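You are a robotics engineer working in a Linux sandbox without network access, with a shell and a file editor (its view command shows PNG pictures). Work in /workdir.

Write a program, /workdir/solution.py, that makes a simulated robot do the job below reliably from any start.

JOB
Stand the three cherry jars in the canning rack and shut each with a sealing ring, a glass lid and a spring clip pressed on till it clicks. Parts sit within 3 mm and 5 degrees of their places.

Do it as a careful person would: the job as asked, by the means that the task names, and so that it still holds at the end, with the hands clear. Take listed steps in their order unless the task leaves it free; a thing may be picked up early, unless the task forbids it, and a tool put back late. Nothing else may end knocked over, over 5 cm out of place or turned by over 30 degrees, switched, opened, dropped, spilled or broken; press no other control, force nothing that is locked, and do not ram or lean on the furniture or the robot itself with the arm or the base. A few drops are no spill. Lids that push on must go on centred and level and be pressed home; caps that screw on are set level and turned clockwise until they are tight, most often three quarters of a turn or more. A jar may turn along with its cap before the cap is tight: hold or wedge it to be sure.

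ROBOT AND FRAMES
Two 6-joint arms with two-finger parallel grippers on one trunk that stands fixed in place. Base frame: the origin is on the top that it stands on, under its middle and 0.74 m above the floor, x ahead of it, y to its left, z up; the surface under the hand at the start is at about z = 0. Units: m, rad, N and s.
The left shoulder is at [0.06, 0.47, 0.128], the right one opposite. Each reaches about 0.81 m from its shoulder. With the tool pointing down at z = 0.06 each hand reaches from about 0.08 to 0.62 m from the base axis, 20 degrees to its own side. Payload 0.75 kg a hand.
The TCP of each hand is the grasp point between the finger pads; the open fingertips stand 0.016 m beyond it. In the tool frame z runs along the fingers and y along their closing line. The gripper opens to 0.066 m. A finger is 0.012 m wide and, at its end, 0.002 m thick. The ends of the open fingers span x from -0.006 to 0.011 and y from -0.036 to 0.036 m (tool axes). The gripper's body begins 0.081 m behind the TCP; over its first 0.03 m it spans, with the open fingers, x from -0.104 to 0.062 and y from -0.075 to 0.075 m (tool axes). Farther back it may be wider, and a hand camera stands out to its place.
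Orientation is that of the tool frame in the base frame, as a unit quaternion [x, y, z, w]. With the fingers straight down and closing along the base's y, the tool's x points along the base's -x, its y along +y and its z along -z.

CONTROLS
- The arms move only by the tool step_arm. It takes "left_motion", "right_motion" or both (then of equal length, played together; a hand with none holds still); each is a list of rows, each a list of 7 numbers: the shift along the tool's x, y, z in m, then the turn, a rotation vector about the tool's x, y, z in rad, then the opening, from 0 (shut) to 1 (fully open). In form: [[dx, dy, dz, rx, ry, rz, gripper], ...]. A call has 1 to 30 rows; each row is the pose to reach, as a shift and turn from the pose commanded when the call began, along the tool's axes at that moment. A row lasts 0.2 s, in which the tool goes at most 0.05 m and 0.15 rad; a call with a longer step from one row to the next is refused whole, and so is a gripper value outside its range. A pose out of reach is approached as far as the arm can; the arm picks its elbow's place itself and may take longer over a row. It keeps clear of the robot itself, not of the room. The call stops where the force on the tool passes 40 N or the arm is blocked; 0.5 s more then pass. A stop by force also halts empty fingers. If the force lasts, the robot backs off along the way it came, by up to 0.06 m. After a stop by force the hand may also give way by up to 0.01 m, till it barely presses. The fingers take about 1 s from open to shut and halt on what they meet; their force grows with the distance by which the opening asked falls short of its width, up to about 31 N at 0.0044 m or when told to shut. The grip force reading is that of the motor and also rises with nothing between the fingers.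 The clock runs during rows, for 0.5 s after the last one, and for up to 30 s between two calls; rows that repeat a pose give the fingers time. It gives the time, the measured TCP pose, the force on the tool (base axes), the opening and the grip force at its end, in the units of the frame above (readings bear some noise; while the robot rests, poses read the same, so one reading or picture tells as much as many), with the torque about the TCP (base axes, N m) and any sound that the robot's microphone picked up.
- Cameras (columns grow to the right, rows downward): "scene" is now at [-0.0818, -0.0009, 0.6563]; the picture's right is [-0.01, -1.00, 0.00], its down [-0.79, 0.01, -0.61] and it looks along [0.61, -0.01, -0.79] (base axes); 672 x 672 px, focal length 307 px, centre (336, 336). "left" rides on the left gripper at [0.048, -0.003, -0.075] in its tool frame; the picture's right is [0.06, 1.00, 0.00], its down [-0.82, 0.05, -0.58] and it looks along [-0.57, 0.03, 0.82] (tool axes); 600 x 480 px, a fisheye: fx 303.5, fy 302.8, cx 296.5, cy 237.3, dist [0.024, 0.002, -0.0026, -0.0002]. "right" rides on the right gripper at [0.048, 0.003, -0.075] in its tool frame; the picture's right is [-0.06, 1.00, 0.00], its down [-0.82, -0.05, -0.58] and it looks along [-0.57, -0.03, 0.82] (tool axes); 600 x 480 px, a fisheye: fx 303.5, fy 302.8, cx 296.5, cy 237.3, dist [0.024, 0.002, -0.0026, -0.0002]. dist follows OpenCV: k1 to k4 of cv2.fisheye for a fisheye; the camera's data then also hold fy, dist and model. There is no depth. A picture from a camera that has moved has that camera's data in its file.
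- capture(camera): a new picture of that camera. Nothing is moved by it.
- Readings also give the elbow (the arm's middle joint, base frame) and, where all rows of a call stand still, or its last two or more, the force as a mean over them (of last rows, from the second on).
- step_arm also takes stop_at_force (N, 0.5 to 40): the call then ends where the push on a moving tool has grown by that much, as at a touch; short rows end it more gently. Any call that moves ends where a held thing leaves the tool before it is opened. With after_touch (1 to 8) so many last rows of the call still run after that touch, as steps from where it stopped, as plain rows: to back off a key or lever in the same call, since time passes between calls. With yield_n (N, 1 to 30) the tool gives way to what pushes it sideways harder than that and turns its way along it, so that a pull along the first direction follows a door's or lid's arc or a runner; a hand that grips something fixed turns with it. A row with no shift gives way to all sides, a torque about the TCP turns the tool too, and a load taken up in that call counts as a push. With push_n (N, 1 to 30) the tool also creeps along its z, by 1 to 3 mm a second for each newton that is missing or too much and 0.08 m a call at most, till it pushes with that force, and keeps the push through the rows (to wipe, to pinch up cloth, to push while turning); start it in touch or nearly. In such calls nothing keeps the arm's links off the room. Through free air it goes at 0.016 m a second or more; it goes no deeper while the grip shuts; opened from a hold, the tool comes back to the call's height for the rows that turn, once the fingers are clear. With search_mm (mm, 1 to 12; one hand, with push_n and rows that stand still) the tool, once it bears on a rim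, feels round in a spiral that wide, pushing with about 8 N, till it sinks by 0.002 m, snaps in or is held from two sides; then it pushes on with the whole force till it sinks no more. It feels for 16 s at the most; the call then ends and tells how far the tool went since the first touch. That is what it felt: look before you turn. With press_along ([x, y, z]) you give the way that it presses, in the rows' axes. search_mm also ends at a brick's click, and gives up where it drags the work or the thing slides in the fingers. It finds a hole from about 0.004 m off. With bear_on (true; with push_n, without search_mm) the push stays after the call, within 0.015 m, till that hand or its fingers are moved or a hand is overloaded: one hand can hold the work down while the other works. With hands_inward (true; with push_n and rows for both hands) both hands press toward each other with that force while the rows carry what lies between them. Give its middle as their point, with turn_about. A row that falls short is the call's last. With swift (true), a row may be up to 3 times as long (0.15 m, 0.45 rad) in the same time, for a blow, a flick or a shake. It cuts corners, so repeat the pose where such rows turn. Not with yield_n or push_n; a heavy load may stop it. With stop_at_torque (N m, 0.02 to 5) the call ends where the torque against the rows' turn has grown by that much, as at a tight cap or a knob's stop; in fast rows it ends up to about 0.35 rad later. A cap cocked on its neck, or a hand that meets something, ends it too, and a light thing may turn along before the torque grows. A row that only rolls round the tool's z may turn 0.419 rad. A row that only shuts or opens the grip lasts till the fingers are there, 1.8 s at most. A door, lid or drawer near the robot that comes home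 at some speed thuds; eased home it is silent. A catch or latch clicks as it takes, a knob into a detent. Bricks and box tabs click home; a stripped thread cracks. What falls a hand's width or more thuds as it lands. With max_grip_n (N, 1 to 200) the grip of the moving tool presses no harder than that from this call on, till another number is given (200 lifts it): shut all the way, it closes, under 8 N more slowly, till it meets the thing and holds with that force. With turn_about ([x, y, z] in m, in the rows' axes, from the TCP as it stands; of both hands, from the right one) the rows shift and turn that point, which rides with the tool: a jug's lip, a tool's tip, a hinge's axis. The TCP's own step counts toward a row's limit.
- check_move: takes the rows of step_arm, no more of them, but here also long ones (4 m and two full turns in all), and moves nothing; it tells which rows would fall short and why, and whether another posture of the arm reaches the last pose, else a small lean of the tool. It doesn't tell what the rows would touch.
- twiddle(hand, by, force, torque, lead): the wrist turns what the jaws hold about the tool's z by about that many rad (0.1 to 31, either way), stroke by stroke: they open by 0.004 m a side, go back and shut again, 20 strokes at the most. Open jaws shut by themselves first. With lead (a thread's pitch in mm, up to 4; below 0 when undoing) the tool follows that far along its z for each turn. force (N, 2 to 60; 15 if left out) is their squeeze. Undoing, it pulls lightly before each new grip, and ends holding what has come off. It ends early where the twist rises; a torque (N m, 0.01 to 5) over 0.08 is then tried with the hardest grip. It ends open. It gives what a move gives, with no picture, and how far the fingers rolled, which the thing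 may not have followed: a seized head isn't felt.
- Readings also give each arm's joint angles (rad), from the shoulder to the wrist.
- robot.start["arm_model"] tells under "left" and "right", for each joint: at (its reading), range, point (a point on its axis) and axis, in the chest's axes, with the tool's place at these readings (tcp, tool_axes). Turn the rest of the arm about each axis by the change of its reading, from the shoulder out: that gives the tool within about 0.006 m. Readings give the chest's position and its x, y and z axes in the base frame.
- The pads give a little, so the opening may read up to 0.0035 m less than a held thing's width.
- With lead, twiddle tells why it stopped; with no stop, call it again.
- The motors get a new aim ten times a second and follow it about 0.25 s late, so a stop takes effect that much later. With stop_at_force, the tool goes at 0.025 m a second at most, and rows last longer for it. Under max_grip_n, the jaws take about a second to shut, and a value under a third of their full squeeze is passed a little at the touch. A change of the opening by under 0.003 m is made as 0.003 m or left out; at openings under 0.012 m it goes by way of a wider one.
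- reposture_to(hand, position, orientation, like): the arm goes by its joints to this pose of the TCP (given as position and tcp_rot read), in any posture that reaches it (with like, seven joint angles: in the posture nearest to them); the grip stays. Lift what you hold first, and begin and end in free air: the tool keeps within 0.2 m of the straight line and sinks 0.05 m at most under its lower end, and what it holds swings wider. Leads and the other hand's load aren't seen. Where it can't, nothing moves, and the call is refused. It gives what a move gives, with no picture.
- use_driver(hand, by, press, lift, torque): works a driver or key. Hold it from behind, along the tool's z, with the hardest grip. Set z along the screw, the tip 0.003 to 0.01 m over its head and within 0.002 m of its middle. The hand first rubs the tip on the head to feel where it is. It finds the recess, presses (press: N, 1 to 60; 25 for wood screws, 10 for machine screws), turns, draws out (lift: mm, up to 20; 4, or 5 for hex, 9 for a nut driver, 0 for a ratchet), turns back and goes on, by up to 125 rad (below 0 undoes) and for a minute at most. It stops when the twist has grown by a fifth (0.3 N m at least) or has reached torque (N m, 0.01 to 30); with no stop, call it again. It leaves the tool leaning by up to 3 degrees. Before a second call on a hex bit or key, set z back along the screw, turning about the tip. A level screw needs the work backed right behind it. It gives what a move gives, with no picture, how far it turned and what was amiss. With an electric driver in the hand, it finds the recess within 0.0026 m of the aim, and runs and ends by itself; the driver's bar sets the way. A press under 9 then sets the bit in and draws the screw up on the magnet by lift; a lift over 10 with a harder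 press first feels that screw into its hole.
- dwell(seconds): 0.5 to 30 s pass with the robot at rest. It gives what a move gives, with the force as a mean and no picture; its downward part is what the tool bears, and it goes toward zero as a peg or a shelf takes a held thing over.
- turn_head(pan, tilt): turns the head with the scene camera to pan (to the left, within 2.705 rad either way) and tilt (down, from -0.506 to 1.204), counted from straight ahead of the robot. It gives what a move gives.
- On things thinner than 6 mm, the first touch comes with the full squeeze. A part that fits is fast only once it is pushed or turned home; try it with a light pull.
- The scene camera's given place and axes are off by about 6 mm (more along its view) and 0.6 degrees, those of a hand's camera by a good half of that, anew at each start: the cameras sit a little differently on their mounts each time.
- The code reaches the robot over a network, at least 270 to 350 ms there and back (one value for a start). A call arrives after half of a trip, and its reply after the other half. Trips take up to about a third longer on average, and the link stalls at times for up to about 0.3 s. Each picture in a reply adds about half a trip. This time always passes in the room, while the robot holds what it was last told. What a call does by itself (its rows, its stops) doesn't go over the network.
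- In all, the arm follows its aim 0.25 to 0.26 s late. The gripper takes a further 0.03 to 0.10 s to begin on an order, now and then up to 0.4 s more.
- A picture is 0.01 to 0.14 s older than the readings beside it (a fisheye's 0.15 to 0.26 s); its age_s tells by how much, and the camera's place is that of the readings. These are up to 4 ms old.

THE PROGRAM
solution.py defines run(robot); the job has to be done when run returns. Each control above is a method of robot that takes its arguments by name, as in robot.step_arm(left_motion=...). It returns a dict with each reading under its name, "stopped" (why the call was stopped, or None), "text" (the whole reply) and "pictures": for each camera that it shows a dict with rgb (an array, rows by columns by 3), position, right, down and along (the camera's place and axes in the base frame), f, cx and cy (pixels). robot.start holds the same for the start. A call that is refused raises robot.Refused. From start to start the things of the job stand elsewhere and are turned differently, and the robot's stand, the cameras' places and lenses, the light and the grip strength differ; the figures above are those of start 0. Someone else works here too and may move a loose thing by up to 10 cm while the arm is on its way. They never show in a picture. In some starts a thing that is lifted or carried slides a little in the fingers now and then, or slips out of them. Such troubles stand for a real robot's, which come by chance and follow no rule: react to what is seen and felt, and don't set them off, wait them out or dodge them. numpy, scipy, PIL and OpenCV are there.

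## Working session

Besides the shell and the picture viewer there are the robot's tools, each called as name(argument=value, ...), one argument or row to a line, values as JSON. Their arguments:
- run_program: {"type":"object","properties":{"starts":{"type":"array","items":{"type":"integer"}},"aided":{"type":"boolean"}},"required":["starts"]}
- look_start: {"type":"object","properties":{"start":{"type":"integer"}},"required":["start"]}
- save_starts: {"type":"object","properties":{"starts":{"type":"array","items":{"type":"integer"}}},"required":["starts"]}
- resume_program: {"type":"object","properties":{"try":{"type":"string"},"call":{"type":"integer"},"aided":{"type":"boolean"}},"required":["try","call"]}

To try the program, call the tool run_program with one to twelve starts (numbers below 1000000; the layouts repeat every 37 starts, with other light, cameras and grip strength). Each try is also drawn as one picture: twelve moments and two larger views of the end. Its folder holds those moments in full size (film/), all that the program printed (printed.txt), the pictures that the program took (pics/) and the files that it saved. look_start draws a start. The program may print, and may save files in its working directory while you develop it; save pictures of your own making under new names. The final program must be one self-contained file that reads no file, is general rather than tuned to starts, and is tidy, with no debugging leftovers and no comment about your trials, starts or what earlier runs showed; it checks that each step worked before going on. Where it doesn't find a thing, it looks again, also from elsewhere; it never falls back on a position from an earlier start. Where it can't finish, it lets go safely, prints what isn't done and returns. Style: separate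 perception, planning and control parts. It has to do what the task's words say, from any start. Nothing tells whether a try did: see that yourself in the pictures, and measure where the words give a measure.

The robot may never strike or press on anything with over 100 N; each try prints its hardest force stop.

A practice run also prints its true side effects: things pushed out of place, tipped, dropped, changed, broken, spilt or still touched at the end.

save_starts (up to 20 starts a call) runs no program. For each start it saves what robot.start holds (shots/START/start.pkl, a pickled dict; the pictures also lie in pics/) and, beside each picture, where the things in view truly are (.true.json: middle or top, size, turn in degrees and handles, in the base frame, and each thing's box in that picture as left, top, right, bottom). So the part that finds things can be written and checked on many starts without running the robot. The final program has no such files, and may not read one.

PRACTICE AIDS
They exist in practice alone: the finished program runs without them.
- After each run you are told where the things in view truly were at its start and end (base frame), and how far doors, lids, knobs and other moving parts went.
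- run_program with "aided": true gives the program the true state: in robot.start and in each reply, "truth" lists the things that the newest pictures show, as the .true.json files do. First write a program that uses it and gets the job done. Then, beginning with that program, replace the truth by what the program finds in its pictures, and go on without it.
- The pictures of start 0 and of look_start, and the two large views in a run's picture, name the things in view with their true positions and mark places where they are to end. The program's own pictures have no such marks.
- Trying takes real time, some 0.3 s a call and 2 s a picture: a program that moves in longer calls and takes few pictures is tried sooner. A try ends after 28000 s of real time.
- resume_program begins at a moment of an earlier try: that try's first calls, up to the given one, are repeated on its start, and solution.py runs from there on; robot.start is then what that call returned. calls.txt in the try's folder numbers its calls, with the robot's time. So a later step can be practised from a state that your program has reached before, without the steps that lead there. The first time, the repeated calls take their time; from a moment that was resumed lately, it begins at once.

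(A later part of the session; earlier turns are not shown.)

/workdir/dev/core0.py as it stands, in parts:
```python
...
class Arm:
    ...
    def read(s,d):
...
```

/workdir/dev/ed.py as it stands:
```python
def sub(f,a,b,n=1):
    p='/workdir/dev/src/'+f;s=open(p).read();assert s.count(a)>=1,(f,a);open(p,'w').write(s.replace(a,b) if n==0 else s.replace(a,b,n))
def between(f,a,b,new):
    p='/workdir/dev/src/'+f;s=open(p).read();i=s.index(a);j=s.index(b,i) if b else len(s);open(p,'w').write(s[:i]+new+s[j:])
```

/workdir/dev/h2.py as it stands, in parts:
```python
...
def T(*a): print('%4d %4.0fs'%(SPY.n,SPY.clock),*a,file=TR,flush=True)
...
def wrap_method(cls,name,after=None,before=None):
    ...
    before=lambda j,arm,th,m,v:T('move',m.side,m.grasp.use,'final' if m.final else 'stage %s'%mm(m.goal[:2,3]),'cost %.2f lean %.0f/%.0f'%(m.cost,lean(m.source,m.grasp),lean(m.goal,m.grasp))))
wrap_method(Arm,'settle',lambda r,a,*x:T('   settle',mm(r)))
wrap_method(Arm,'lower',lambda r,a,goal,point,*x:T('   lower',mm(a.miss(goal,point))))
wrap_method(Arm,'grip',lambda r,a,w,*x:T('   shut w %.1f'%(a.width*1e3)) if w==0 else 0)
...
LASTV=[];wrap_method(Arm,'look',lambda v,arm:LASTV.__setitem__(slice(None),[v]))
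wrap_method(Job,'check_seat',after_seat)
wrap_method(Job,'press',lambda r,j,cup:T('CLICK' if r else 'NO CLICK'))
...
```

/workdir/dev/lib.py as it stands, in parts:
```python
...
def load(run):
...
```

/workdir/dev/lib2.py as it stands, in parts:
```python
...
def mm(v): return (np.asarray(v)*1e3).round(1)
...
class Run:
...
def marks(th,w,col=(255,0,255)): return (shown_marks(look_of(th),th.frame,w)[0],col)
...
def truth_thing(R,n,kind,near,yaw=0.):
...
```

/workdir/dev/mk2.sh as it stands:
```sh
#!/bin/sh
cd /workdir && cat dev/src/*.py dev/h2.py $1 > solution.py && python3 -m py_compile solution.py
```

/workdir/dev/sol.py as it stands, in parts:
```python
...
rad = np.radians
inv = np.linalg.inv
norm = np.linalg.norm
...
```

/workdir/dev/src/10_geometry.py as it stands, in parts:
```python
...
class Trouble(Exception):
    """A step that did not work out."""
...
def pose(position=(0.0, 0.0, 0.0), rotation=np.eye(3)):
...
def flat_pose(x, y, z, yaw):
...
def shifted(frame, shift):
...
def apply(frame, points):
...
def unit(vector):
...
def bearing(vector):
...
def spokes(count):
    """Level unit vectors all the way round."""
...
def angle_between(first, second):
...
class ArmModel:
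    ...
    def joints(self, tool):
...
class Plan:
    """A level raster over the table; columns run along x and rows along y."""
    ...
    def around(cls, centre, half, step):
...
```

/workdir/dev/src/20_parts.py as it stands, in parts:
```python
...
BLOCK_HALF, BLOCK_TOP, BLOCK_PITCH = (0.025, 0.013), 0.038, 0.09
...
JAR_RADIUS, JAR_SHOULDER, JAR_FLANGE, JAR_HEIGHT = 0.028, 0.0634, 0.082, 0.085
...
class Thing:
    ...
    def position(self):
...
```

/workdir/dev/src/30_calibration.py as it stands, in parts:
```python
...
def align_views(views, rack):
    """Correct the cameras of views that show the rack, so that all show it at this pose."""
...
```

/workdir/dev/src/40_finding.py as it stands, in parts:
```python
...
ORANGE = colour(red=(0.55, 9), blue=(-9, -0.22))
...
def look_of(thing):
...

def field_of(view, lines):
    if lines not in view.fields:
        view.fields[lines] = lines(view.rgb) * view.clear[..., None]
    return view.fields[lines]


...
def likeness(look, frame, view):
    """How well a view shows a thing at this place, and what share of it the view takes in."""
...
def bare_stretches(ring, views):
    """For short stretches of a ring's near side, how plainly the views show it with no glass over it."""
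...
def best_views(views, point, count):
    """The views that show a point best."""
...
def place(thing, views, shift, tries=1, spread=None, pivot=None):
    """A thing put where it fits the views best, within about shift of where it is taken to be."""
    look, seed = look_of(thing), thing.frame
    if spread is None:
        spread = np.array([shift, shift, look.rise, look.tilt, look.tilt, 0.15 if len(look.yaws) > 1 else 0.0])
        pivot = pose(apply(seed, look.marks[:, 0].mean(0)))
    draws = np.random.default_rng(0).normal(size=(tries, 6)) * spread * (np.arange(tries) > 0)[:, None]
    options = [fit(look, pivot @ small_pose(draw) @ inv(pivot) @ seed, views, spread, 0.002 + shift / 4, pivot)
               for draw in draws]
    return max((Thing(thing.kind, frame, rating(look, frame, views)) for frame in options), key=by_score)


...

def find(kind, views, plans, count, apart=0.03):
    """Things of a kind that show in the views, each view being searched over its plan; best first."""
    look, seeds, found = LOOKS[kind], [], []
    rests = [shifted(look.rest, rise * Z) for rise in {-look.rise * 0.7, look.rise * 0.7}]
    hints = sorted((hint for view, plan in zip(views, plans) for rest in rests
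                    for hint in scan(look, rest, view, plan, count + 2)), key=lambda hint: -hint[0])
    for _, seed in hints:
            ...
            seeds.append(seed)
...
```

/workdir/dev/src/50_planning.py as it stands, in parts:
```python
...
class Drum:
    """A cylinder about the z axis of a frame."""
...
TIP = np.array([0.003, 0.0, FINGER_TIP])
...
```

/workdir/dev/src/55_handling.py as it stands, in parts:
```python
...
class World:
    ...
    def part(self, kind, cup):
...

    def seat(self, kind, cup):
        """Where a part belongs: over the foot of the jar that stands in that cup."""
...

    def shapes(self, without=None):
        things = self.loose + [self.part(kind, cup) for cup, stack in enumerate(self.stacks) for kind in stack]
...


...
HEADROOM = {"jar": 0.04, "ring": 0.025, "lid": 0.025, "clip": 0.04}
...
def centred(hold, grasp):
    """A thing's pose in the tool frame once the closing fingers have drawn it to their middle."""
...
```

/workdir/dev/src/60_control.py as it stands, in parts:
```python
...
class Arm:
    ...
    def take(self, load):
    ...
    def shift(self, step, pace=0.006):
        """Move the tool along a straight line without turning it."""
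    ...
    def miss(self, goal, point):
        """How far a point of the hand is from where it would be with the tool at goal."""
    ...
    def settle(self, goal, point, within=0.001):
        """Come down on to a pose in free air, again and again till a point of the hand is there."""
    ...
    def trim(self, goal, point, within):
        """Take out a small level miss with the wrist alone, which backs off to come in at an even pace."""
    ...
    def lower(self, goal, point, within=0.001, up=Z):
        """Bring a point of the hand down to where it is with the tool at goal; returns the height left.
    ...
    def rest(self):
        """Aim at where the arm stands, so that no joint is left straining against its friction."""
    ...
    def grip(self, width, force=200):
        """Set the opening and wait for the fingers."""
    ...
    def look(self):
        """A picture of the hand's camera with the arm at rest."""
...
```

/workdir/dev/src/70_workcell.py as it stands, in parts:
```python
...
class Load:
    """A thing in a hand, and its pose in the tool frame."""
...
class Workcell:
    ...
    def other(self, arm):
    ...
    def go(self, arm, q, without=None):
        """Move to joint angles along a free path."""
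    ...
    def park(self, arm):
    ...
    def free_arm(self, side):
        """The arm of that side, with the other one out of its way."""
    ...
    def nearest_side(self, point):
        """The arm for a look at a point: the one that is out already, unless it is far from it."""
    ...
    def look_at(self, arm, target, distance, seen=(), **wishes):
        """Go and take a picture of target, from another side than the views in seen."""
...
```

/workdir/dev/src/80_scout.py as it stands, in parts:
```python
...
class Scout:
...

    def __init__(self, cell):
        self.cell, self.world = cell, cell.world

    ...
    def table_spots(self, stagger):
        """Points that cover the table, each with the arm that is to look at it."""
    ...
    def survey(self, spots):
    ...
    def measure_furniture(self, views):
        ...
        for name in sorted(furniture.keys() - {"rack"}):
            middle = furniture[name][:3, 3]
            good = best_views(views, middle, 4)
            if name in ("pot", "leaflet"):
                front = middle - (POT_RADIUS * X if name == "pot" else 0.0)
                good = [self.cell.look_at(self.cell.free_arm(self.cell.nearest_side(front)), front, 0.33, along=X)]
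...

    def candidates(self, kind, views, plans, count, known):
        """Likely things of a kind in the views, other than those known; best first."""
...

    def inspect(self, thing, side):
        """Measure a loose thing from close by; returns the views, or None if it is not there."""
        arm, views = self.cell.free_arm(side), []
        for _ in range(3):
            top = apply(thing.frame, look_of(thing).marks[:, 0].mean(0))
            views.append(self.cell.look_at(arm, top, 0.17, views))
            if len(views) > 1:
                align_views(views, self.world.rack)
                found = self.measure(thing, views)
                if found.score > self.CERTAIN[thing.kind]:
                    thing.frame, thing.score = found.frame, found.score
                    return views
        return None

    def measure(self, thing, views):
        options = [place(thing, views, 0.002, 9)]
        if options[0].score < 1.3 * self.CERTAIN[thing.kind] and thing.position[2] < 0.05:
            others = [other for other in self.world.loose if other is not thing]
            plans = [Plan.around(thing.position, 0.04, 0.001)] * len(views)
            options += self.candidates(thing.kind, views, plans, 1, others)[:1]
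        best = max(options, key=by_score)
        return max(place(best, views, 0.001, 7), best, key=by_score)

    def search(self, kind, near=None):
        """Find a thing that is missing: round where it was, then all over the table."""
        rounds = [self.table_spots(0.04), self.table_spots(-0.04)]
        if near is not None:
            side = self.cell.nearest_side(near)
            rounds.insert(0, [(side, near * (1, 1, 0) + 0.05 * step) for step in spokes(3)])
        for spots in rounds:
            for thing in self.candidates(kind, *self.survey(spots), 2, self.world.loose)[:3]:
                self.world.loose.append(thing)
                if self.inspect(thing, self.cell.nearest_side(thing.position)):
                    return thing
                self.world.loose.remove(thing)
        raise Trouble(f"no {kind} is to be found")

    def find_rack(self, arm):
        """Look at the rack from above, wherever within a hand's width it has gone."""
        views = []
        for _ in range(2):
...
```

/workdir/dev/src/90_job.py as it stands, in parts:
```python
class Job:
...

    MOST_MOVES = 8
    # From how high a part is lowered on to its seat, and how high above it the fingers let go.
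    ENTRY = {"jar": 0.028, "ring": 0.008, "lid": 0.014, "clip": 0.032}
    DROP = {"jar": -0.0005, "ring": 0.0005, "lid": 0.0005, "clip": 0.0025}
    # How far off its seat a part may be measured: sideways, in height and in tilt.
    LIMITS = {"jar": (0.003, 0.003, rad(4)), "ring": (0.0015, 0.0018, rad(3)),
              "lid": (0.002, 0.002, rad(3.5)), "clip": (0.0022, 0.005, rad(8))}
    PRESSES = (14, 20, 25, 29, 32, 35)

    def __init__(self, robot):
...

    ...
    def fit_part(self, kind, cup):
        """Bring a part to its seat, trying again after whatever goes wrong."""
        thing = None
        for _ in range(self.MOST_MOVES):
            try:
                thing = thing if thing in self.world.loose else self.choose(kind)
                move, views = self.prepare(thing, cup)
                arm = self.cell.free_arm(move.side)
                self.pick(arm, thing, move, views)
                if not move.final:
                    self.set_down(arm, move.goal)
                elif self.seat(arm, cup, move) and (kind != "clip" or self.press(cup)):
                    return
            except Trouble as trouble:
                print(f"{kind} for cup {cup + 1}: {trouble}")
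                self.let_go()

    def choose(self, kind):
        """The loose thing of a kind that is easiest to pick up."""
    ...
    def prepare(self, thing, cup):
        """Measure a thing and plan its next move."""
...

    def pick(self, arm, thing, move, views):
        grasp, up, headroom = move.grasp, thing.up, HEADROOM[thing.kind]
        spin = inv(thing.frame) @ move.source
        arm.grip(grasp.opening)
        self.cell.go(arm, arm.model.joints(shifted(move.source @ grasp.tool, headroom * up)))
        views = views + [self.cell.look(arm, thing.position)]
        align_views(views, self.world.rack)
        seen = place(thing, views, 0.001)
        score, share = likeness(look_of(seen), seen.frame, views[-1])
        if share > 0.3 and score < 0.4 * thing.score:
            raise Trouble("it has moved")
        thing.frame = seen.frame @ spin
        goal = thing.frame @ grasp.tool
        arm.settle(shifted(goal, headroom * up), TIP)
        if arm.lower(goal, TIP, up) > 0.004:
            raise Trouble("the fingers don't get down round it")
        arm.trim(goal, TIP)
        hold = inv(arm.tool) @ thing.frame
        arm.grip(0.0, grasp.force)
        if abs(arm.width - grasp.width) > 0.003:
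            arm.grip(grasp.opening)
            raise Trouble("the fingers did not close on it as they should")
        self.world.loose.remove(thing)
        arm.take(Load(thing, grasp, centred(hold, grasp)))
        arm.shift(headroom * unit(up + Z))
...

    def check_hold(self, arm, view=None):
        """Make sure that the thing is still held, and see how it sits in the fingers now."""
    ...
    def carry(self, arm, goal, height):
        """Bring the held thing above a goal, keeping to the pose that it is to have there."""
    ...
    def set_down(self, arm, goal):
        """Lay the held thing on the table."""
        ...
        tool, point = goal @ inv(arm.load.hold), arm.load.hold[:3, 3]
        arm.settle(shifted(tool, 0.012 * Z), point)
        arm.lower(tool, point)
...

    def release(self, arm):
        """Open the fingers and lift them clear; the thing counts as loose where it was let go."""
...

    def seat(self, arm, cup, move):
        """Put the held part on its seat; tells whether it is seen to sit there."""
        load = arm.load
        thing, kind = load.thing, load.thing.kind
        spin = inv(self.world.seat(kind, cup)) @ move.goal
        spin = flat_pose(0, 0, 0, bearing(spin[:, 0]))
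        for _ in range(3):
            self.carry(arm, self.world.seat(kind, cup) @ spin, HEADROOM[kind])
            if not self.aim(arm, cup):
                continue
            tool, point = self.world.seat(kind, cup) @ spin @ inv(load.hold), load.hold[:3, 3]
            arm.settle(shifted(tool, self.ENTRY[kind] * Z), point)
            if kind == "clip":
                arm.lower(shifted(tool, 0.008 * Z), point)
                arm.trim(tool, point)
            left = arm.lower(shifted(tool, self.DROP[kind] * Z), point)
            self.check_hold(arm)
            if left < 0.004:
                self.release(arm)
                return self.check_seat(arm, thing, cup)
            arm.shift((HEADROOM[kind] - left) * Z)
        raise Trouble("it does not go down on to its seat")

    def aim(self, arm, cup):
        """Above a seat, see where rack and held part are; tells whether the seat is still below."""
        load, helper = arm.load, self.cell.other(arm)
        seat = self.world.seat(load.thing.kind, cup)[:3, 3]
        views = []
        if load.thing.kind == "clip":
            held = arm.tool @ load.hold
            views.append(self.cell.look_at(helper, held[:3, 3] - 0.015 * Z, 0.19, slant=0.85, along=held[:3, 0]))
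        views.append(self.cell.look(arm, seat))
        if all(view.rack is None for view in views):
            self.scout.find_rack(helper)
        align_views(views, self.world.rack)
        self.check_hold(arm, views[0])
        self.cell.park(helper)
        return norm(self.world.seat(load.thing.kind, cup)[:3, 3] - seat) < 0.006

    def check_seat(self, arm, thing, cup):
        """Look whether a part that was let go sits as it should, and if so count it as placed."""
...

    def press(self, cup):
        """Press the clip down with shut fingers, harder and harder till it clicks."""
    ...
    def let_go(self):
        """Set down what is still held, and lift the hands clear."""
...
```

```bash
cd /workdir && python3 - <<'E'
exec(open('dev/ed.py').read())
f='40_finding.py'
sub(f,'''def field_of(''','''def middle(thing):
    """The middle of what shows of a thing."""
    return apply(thing.frame, look_of(thing).marks[:, 0].mean(0))


def field_of(''')
sub(f,'''pivot = pose(apply(seed, look.marks[:, 0].mean(0)))''','''pivot = pose(middle(thing))''')
sub(f,'''def find(kind''','''def place_under_ring(jar, view):
    """A jar that shows past a ring held over it."""
    view = copy.copy(view)
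    ring = cv2.dilate((ORANGE(view.rgb) > 0.5).astype(np.uint8), np.ones((7, 7), np.uint8))
    view.clear, view.fields = view.clear * (1 - ring), {}
    return place(jar, [view], 0.001, 3)


def find(kind''')
f='55_handling.py'
sub(f,'''    def shapes(self, without=None):''','''    def cup_under(self, thing):
        """The cup whose jar a thing lies on, or None."""
        return next((cup for cup, stack in enumerate(self.stacks)
                     if "jar" in stack and norm(thing.position - self.seat("ring", cup)[:3, 3]) < 0.025), None)

    def shapes(self, without=None):''')
f='80_scout.py'
sub(f,'''            middle = furniture[name][:3, 3]
            good = best_views(views, middle, 4)''','''            centre = furniture[name][:3, 3]
            good = best_views(views, centre, 4)''')
sub(f,'front = middle - (','front = centre - (')
between(f,'    def inspect(','    def find_rack(','''    def inspect(self, thing, side):
        """Measure a loose thing from close by; returns the views, or None if it is not there."""
        arm, views = self.cell.free_arm(side), []
        for _ in range(3):
            views.append(self.cell.look_at(arm, middle(thing), 0.17, views))
            if len(views) > 1:
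                found = self.measure(thing, views)
                if found.score > self.CERTAIN[thing.kind]:
                    thing.frame, thing.score = found.frame, found.score
                    return views
        return None

    def measure(self, thing, views):
        """The thing as the views show it, at or near the place where it is taken to be."""
        align_views(views, self.world.rack)
        cup = self.world.cup_under(thing)
        if thing.kind == "lid" and cup is not None:
            # The ring shows more plainly than the glass over it, so the lid is known by veiling the ring.
            bare = bare_stretches(self.world.part("ring", cup), views)
            return Thing("lid", self.world.seat("lid", cup), 1 - bare.mean())
        options = [place(thing, views, 0.002, 9)]
        if options[0].score < 1.3 * self.CERTAIN[thing.kind] and thing.position[2] < 0.05:
            others = [other for other in self.world.loose if other is not thing]
            plans = [Plan.around(thing.position, 0.04, 0.001)] * len(views)
            options += self.candidates(thing.kind, views, plans, 1, others)[:1]
        best = max(options, key=by_score)
        return max(place(best, views, 0.001, 7), best, key=by_score)

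    def confirm(self, arm, thing, views):
        """Take a last look at a thing that the hand is poised over."""
        view = self.cell.look(arm, thing.position)
        if thing.kind == "lid" and self.world.cup_under(thing) is not None:
            return
        align_views(views + [view], self.world.rack)
        seen = place(thing, views + [view], 0.001)
        score, share = likeness(look_of(seen), seen.frame, view)
        if share > 0.3 and score < 0.4 * thing.score:
            raise Trouble("it has moved")
        thing.frame = seen.frame

    def sits(self, arm, thing, cup):
        """Look whether a part that was just let go sits as it should."""
        views = [self.cell.look(arm, thing.position)]
        if thing.kind == "jar":
            thing.frame = self.world.seat("jar", cup)
        for _ in range(2):
            views.append(self.cell.look_at(arm, middle(thing), 0.17, views, slant=0.6))
            seen = self.measure(thing, views)
            if seen.score > self.LIKELY[thing.kind]:
                thing.frame = seen.frame
                off = inv(self.world.seat(thing.kind, cup)) @ seen.frame
                errors = norm(off[:2, 3]), abs(off[2, 3]), angle_between(off[:3, 2], Z)
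                askew = thing.kind == "lid" and bare_stretches(self.world.part("ring", cup), views).max() > 0.6
                if np.less(errors, self.LIMITS[thing.kind]).all() and not askew:
                    return True
        return False

    def search(self, kind, near=None):
        """Find a thing that is missing: round where it was, then all over the table."""
        rounds = [self.table_spots(0.04), self.table_spots(-0.04)]
        if near is not None:
            side, foot = self.cell.nearest_side(near), near * (1, 1, 0)
            rounds.insert(0, [(side, foot + 0.05 * step) for step in spokes(3)])
            self.cell.unexplored = [Drum(pose(foot), 0.13, 0.0, JAR_HEIGHT if kind == "jar" else BLOCK_TOP)]
        try:
            for spots in rounds:
                for thing in self.candidates(kind, *self.survey(spots), 2, self.world.loose)[:3]:
                    self.world.loose.append(thing)
                    if self.inspect(thing, self.cell.nearest_side(thing.position)):
                        return thing
                    self.world.loose.remove(thing)
        finally:
            self.cell.unexplored = []
        raise Trouble(f"no {kind} is to be found")

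''')
sub(f,'''
    def __init__(self, cell):''','''    # How far off its seat a part may be measured: sideways, in height and in tilt.
    LIMITS = {"jar": (0.003, 0.003, rad(4)), "ring": (0.0015, 0.0013, rad(2.2)),
              "lid": (0.002, 0.002, rad(3.5)), "clip": (0.0022, 0.005, rad(8))}

    def __init__(self, cell):''')
f='90_job.py'
between(f,'    # From how high a part','    PRESSES','''    # The height above a thing's grasp at which the open hand is centred.
    POISE = {"jar": 0.035, "ring": 0.011, "lid": 0.014, "clip": 0.016}
    # The heights above its seat at which a part is centred on the way down; at the last it is let go.
    STOPS = {"jar": (0.028, 0.0), "ring": (0.009, 0.0045), "lid": (0.014, 0.0005), "clip": (0.032, 0.012, 0.0025)}
''')
between(f,'        thing = None\n','    def choose(','''        thing = None
        for _ in range(self.MOST_MOVES):
            try:
                self.let_go()
                thing = thing if thing in self.world.loose else self.choose(kind)
                move, views = self.prepare(thing, cup)
                arm = self.cell.free_arm(move.side)
                self.pick(arm, thing, move, views)
                if not move.final:
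                    self.set_down(arm, move.goal)
                elif self.seat(arm, cup, move) and (kind != "clip" or self.press(cup)):
                    return
            except Trouble as trouble:
                print(f"{kind} for cup {cup + 1}: {trouble}")

''')
between(f,'    def pick(','    def check_hold(','''    def pick(self, arm, thing, move, views):
        grasp, up, headroom = move.grasp, thing.up, HEADROOM[thing.kind]
        spin = inv(thing.frame) @ move.source
        thing.failed += ((move.source @ grasp.tool)[:3, :3],)
        arm.grip(grasp.opening)
        self.cell.go(arm, arm.model.joints(shifted(move.source @ grasp.tool, headroom * up)))
        self.scout.confirm(arm, thing, views)
        thing.frame = thing.frame @ spin
        goal = thing.frame @ grasp.tool
        arm.settle(shifted(goal, self.POISE[thing.kind] * up), TIP)
        if arm.lower(goal, TIP, up=up) > 0.003:
            raise Trouble("the fingers don't get down round it")
        hold = inv(arm.tool) @ thing.frame
        arm.grip(0.0, grasp.force)
        if abs(arm.width - grasp.width) > 0.003:
            arm.grip(grasp.opening)
            raise Trouble("the fingers did not close on it as they should")
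        self.world.loose.remove(thing)
        arm.take(Load(thing, grasp, centred(hold, grasp)))
        arm.shift(headroom * unit(up + Z))
        self.check_hold(arm)
        thing.failed = ()

''')
between(f,'        arm.settle(shifted(tool, 0.012 * Z), point)','    def release(','''        arm.settle(shifted(tool, 0.012 * Z), point, 0.003)
        arm.lower(tool, point, 0.002)
        self.release(arm)

''')
between(f,'    def seat(','    def press(','''    def seat(self, arm, cup, move):
        """Put the held part on its seat; tells whether it is seen to sit there."""
        thing, kind = arm.load.thing, arm.load.thing.kind
        spin = flat_pose(0, 0, 0, bearing((inv(self.world.seat(kind, cup)) @ move.goal)[:, 0]))
        for _ in range(3):
            self.carry(arm, self.world.seat(kind, cup) @ spin, HEADROOM[kind])
            if self.aim(arm, cup) and self.insert(arm, self.world.seat(kind, cup) @ spin):
                self.release(arm)
                if not self.scout.sits(arm, thing, cup):
                    return False
                self.world.loose.remove(thing)
                self.world.stacks[cup][kind] = inv(self.world.rack) @ thing.frame
                return True
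        raise Trouble("it does not go down on to its seat")

    def aim(self, arm, cup):
        """Above a seat, see where rack and held part are; tells whether the seat is still below."""
        kind, helper = arm.load.thing.kind, self.cell.other(arm)
        seat = self.world.seat(kind, cup)[:3, 3]
        views = []
        if kind == "clip":
            held = arm.tool @ arm.load.hold
            views.append(self.cell.look_at(helper, held[:3, 3] - 0.015 * Z, 0.19, slant=0.85, along=held[:3, 0]))
        views.append(self.cell.look(arm, seat))
        if kind == "ring":
            jar = place_under_ring(self.world.part("jar", cup), views[0])
            if jar.score > self.scout.CERTAIN["jar"]:
                self.world.stacks[cup]["jar"] = inv(self.world.rack) @ jar.frame
                views[0].rack = self.world.rack
        if all(view.rack is None for view in views):
            self.scout.find_rack(helper)
        align_views(views, self.world.rack)
        self.check_hold(arm, views[0])
        self.cell.park(helper)
        return norm(self.world.seat(kind, cup)[:3, 3] - seat) < 0.006

    def insert(self, arm, goal):
        """Lower the held part on to a goal; if it does not get there, lift it again and say so."""
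        kind, hold = arm.load.thing.kind, arm.load.hold
        tool, point = goal @ inv(hold), hold[:3, 3]
        arm.settle(shifted(tool, self.STOPS[kind][0] * Z), point)
        for height in self.STOPS[kind][1:]:
            left = arm.lower(shifted(tool, height * Z), point, 0.0025 if kind in ("jar", "lid") else 0.001)
            self.check_hold(arm)
            if left > 0.004:
                arm.shift((HEADROOM[kind] - height - left) * Z)
                return False
        if kind == "ring":
            arm.trim(tool, point, 0.0004)
        arm.rest() if kind in ("jar", "lid") else None
        return True

''')
s=open('dev/h2.py').read()
s=s.replace("wrap_method(Arm,'settle',lambda r,a,*x:T('   settle',mm(r)))\nwrap_method(Arm,'lower',lambda r,a,goal,point,*x:T('   lower',mm(a.miss(goal,point))))",
"wrap_method(Arm,'trim',lambda r,a,*x:T('   trim',mm(r)))\nwrap_method(Arm,'lower',lambda r,a,goal,point,*x,**k:T('   lower',mm(a.miss(goal,point))))\n_pu=place_under_ring\ndef place_under_ring(j,v):\n    r=_pu(j,v);T('   jar under %.2f'%r.score,mm(r.position-j.position));return r")
s=s.replace("wrap_method(Job,'check_seat',after_seat)","wrap_method(Scout,'sits',after_seat)")
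open('dev/h2.py','w').write(s)
E
cat > dev/jt2.py <<'E'
from lib2 import *
R=Run('027')
for n,cup in ((229,2),(273,2),(312,0),(354,0),(386,1)):
    n=n if R.views[n]['loads'] and R.views[n]['side'] in R.views[n]['loads'] else 269
    v=R.views[n];w=R.view(n);j=Thing('jar',v['rack']@v['stacks'][cup]['jar']);j.frame[2,3]=.01;r=place_under_ring(j,w);t=truth_thing(R,n,'jar',j.position)[0]
    print(n,'%.2f'%r.score,mm(r.position-j.position),mm(r.position-t.position))
E
cd dev; python3 jt2.py; cat q1.py | head -30
```

```text
229 0.52 [ 0.5 -1.   0. ] [ 0.2 -0.1  0.5]
269 0.38 [0.9 0.7 0. ] [0.5 0.5 0.5]
312 0.62 [ 0.  -0.2  0. ] [-0.3 -0.7  0.5]
354 0.55 [-0.3  0.5  0. ] [-0.2  0.   0.5]
386 0.62 [ 0.5 -0.4  0. ] [-0.  -0.2  0.5]
from layouts import *
import time
N={'canning rack':'rack','ring board':'ring board','clip board':'clip board','canning pot':'pot','leaflet':'leaflet'}
def rest_pose(t,W):
    th=as_thing(t);k=th.kind;c=np.array(t['centre']);lo,hi=t['foot_top_z']
    if k=='lid' and t['tilt']>5:
        B=W.furniture['ring board'];l=apply(inv(B),c);d=(np.sign(l[0])*X if abs(l[0])-.135>abs(l[1])-.105 else np.sign(l[1])*Y)@B[:3,:3].T
        th.frame=pose(c,from_rotvec(np.cross(Z,d)*rad(t['tilt'])))@pose(-.0095*Z)
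    if k=='clip' and hi-lo>.016:
        best=None;B=furniture_shapes('clip board',W.furniture['clip board'])
        for r in np.arange(-.5,.5,.01):
            F=pose(c,turn(2,rad(t['yaw']))@turn(0,rad(t['tilt']))@turn(2,r))@pose(.0065*Z);P=apply(F,HULLS['clip'])
            box=apply(F,box_points((-.0335,-.007,-.027),(.0335,.007,.014),1))
            e=abs(np.ptp(box[:,2])-(hi-lo))+max(0,-B[0].distance(P).min())+max(0,-P[:,2].min())
            if best is None or e<best[0]: best=(e,F)
        th.frame=best[1]
    return th
def world_of(s):
    T=layout(s);W=World();W.furniture['pot']=pose((.61,.46,0)) if not any(t['name']=='leaflet' for t in T) else pose((.64,.56,0))
    for t in T:
        if t['name'] in N: W.furniture[N[t['name']]]=true_frame(t) if 'pot' not in t['name'] else pose(np.array(t['centre'])*[1,1,0])
    if 'leaflet' not in W.furniture: W.furniture['leaflet']=flat_pose(.55,W.rack[1,3],0,0)
    W.loose=[rest_pose(t,W) for t in T if t['name'] in KIND]
    return W
def lean_of(F,g): return deg(angle_between((F@g.tool)[:3,2],-Z))
if __name__=='__main__':
  for s in map(int,sys.argv[1:]):
    st=pickle.load(open(f'/workdir/shots/{s}/start.pkl','rb'));M={k:ArmModel(st,k) for k in SIDES};fx=robot_fixtures([m.nominal.shoulder for m in M.values()])
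    W=world_of(s);out='%2d'%s;t0=time.time()
    for kind in SEATS:
```

```bash
cd /workdir && wc -l dev/src/* && cat dev/mk2.sh && cat dev/h2.py && cat dev/q1.py
```

```text
  309 dev/src/10_geometry.py
   51 dev/src/20_parts.py
  149 dev/src/30_calibration.py
  312 dev/src/40_finding.py
  283 dev/src/50_planning.py
  248 dev/src/55_handling.py
  225 dev/src/60_control.py
   84 dev/src/70_workcell.py
  190 dev/src/80_scout.py
  241 dev/src/90_job.py
 2092 total
#!/bin/sh
cd /workdir && cat dev/src/*.py dev/h2.py $1 > solution.py && python3 -m py_compile solution.py
# ---- dev harness 2
import pickle, time, traceback, sys, functools
np.set_printoptions(precision=1,suppress=True,linewidth=200)
deg=np.degrees
KIND={'open cherry jar':'jar','sealing ring':'ring','glass lid':'lid','spring clip':'clip'}
CENTRE={'clip':-.0065*Z,'lid':.0095*Z,'jar':.0425*Z,'ring':.0045*X+.0015*Z}
class Spy:
    def __init__(s,robot):
        s._r=robot; s.start=robot.start; s.Refused=robot.Refused; s.log=[]; s.truth=robot.start.get('truth') or []; s.n=0; s.clock=0; s.rack=None; s.last={}
    def __getattr__(s,k):
        if k.startswith('__'): raise AttributeError(k)
        def call(**kw):
            d=getattr(s._r,k)(**kw); s.n+=1; s.clock=d.get('clock',s.clock)
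            if k=='capture':
                s.truth=d.get('truth') or []
                for t in s.truth:
                    if t['name']=='canning rack': s.rack=t
            else:
                s.log.append((s.n,k,kw,{a:b for a,b in d.items() if a not in('truth','pictures','text')}))
                if d.get('heard') or d.get('stopped'): T('!!',k,d.get('heard'),d.get('stopped'))
            return d
        return call
TR=open('trace.txt','w');VIEWS=[];EVENTS=[];JOB=None
def T(*a): print('%4d %4.0fs'%(SPY.n,SPY.clock),*a,file=TR,flush=True)
def mm(v): return (np.asarray(v)*1e3).round(1)
def gauge():
    if SPY.rack is None or 'rack' not in JOB.world.furniture: return 0*X
    return (JOB.world.rack[:3,3]-SPY.rack['centre'])*[1,1,0]
def versus(thing,truth=None):
    c=apply(thing.frame,CENTRE[thing.kind]);C=[t for t in (truth or SPY.truth) if KIND.get(t['name'])==thing.kind]
    s='at %s tilt %.0f'%(mm(c).round(),deg(np.arccos(min(1,thing.up[2]))))
    if not C: return s
    t=min(C,key=lambda t:norm(c-t['centre']));return s+' err %s T(tilt %d z %s)'%(mm(c-t['centre']-gauge()),t['tilt'],mm(t['foot_top_z']))
def wrap_method(cls,name,after=None,before=None):
    f=getattr(cls,name)
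    @functools.wraps(f)
    def g(*a,**k):
        if before: before(*a,**k)
        r=f(*a,**k)
        if after: after(r,*a,**k)
        return r
    setattr(cls,name,g)
def stack(): return [f.name for f in traceback.extract_stack() if f.name not in('g','<lambda>','stack','keep_view','look','look_at','<listcomp>')][-3:]
def keep_view(v,side,arm=None):
    v.n=SPY.n;loads={a.side:(a.load.thing.kind,a.tool@a.load.hold,a.tool) for a in JOB.cell.arms.values() if a.load}
    VIEWS.append(dict(n=SPY.n,side=side,tag=stack(),truth=SPY.truth,view={k:x for k,x in vars(v).items() if k not in('rgb','clear','fields')},
        q=arm and arm.q,width=arm and arm.width,loads=loads,rack=JOB.world.furniture.get('rack'),loose=[(t.kind,t.frame) for t in JOB.world.loose],stacks=[dict(s) for s in JOB.world.stacks]))
wrap_method(Arm,'look',lambda v,arm:keep_view(v,arm.side,arm))
wrap_method(Workcell,'overview',lambda v,c:keep_view(v,'scene'))
def after_look(v,cell,arm,target):
    VIEWS[-1].update(target=target,seen_rack=v.rack)
    if norm((target-cell.world.rack[:3,3])[:2])<RACK_RADIUS+.03:
        T('   rack',arm.side[0],stack()[-1],'none' if v.rack is None else '%s yaw %.1f'%(mm(v.rack[:3,3]),deg(bearing(v.rack[:,0]))))
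wrap_method(Workcell,'look',after_look)
wrap_method(Calibration,'add',lambda r,c,side,*a:T('cal',side,'%.2f'%r) if r>.5 or len(c.sightings)%7==0 else 0)
def after_explore(r,s):
    allt={}
    for v in VIEWS:
        for t in v['truth']: allt[t['name'],tuple(t['centre'])]=t
    T('gauge',mm(gauge()),{k:mm(f[:2,3]).round() for k,f in s.world.furniture.items()})
    for th in s.world.loose: T('  found',th.kind,'%.2f'%th.score,versus(th,list(allt.values())))
wrap_method(Scout,'explore',after_explore)
wrap_method(Scout,'inspect',lambda r,s,th,side:T('inspect',th.kind,side[0],r and len(r),'%.2f'%th.score,versus(th)))
wrap_method(Scout,'search',before=lambda s,kind,near=None:T('SEARCH',kind,near is not None and mm(near)))
wrap_method(Scout,'find_rack',before=lambda s,arm:T('FIND RACK'))
def lean(F,g): return deg(angle_between((F@g.tool)[:3,2],-Z))
wrap_method(Job,'fit_part',before=lambda j,k,c:T('=====',k,'cup',c))
wrap_method(Job,'pick',lambda r,j,arm,th,m,v:T('picked w %.1f'%(arm.width*1e3),'hold',mm(arm.load.hold[:3,3]-inv(m.grasp.tool)[:3,3])),
    before=lambda j,arm,th,m,v:T('move',m.side,m.grasp.use,'final' if m.final else 'stage %s'%mm(m.goal[:2,3]),'cost %.2f lean %.0f/%.0f'%(m.cost,lean(m.source,m.grasp),lean(m.goal,m.grasp))))
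wrap_method(Arm,'trim',lambda r,a,*x:T('   trim',mm(r)))
wrap_method(Arm,'lower',lambda r,a,goal,point,*x,**k:T('   lower',mm(a.miss(goal,point))))
_pu=place_under_ring
def place_under_ring(j,v):
    r=_pu(j,v);T('   jar under %.2f'%r.score,mm(r.position-j.position));return r
wrap_method(Arm,'grip',lambda r,a,w,*x:T('   shut w %.1f'%(a.width*1e3)) if w==0 else 0)
wrap_method(Arm,'press',lambda r,a,f:T('   press',f,'tip',mm(apply(a.tool,TIP)),a.reply[a.side+'_wrist_force']))
_ph=place_held
def place_held(th,view,tool):
    r=_ph(th,view,tool);d=inv(tool)@r.frame@inv(th.frame)@tool
    T('   held %.2f'%r.score,'shift',mm(apply(d,TIP)-TIP),'rot',deg(to_rotvec(d)).round(1),versus(r,[v for v in VIEWS if v['n']==view.n][0]['truth']));return r
def after_seat(r,j,arm,th,cup):
    off=inv(j.world.seat(th.kind,cup))@th.frame
    T('SEATED' if r else 'NOT SEATED',th.kind,'%.2f'%rating(look_of(th),th.frame,[LASTV[-1]]),'off',mm(off[:3,3]),versus(th))
LASTV=[];wrap_method(Arm,'look',lambda v,arm:LASTV.__setitem__(slice(None),[v]))
wrap_method(Scout,'sits',after_seat)
wrap_method(Job,'press',lambda r,j,cup:T('CLICK' if r else 'NO CLICK'))
wrap_method(Job,'__init__',lambda r,j,robot:globals().__setitem__('JOB',j))
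def on_trouble(self,*a): Exception.__init__(self,*a);T('TROUBLE',*a,stack()[:2])
Trouble.__init__=on_trouble
class _P(pickle.Pickler):
    def reducer_override(s,o):
        if isinstance(o,type) and globals().get(o.__name__) is o and o.__module__==__name__: return (eval,('__import__("sys")._cls["%s"]'%o.__name__,))
        if isinstance(o,Spy): return (dict,())
        return NotImplemented
sys._cls=globals()
def checkpoint(name):
    with open(f'ck_{name}.pkl','wb') as f: _P(f).dump((SPY.n,JOB))
wrap_method(Job,'fit_part',before=lambda j,k,c:checkpoint('%s%d_%d'%(k,c,SPY.n)))
_run=run
def run(robot):
    global SPY
    SPY=Spy(robot); t=time.time()
    try: (globals().get('experiment') or _run)(SPY)
    except Exception: traceback.print_exc(file=sys.stdout);traceback.print_exc(file=TR)
    finally:
        pickle.dump(dict(log=SPY.log,views=VIEWS),open('log.pkl','wb'))
        T('calls',SPY.n,'pics',len(VIEWS),'real',round(time.time()-t),'cpu',round(time.process_time()))
from layouts import *
import time
N={'canning rack':'rack','ring board':'ring board','clip board':'clip board','canning pot':'pot','leaflet':'leaflet'}
def rest_pose(t,W):
    th=as_thing(t);k=th.kind;c=np.array(t['centre']);lo,hi=t['foot_top_z']
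    if k=='lid' and t['tilt']>5:
        B=W.furniture['ring board'];l=apply(inv(B),c);d=(np.sign(l[0])*X if abs(l[0])-.135>abs(l[1])-.105 else np.sign(l[1])*Y)@B[:3,:3].T
        th.frame=pose(c,from_rotvec(np.cross(Z,d)*rad(t['tilt'])))@pose(-.0095*Z)
    if k=='clip' and hi-lo>.016:
        best=None;B=furniture_shapes('clip board',W.furniture['clip board'])
        for r in np.arange(-.5,.5,.01):
            F=pose(c,turn(2,rad(t['yaw']))@turn(0,rad(t['tilt']))@turn(2,r))@pose(.0065*Z);P=apply(F,HULLS['clip'])
            box=apply(F,box_points((-.0335,-.007,-.027),(.0335,.007,.014),1))
            e=abs(np.ptp(box[:,2])-(hi-lo))+max(0,-B[0].distance(P).min())+max(0,-P[:,2].min())
            if best is None or e<best[0]: best=(e,F)
        th.frame=best[1]
    return th
def world_of(s):
    T=layout(s);W=World();W.furniture['pot']=pose((.61,.46,0)) if not any(t['name']=='leaflet' for t in T) else pose((.64,.56,0))
    for t in T:
        if t['name'] in N: W.furniture[N[t['name']]]=true_frame(t) if 'pot' not in t['name'] else pose(np.array(t['centre'])*[1,1,0])
    if 'leaflet' not in W.furniture: W.furniture['leaflet']=flat_pose(.55,W.rack[1,3],0,0)
    W.loose=[rest_pose(t,W) for t in T if t['name'] in KIND]
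    return W
def lean_of(F,g): return deg(angle_between((F@g.tool)[:3,2],-Z))
if __name__=='__main__':
  for s in map(int,sys.argv[1:]):
    st=pickle.load(open(f'/workdir/shots/{s}/start.pkl','rb'));M={k:ArmModel(st,k) for k in SIDES};fx=robot_fixtures([m.nominal.shoulder for m in M.values()])
    W=world_of(s);out='%2d'%s;t0=time.time()
    for kind in SEATS:
        sh=M['left' if kind in('jar','clip') else 'right'].nominal.shoulder;out+=' |'
        for cup in sorted(range(3),key=lambda c:-norm(apply(W.rack,CUPS[c])-sh)):
            C=[t for t in W.loose if t.kind==kind]
            th=min(C,key=lambda t:min((c for c,_ in Handling(M,W.shapes(t)+fx,kind).picks(t).values()),default=9))
            out+=' '
            for n in range(3):
                S=plan_seatings(M,W,fx,kind,cup,th);H=Handling(M,W.shapes(th)+fx,kind);m=H.plan(th,S)
                if m.side is None: out+='FAIL(%s,p%d,s%d)'%(kind,len(H.picks(th)),len(S));m.goal=W.seat(kind,cup);break
                out+='%s%.0f'%(m.side[0].upper(),lean_of(m.goal,m.grasp))+(':%.1f'%m.cost if m.final else '>');th.frame=m.goal
                if m.final: break
            W.loose.remove(th);W.stacks[cup][kind]=inv(W.rack)@m.goal
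    print(out,'%.0fs'%(time.time()-t0),flush=True)
```

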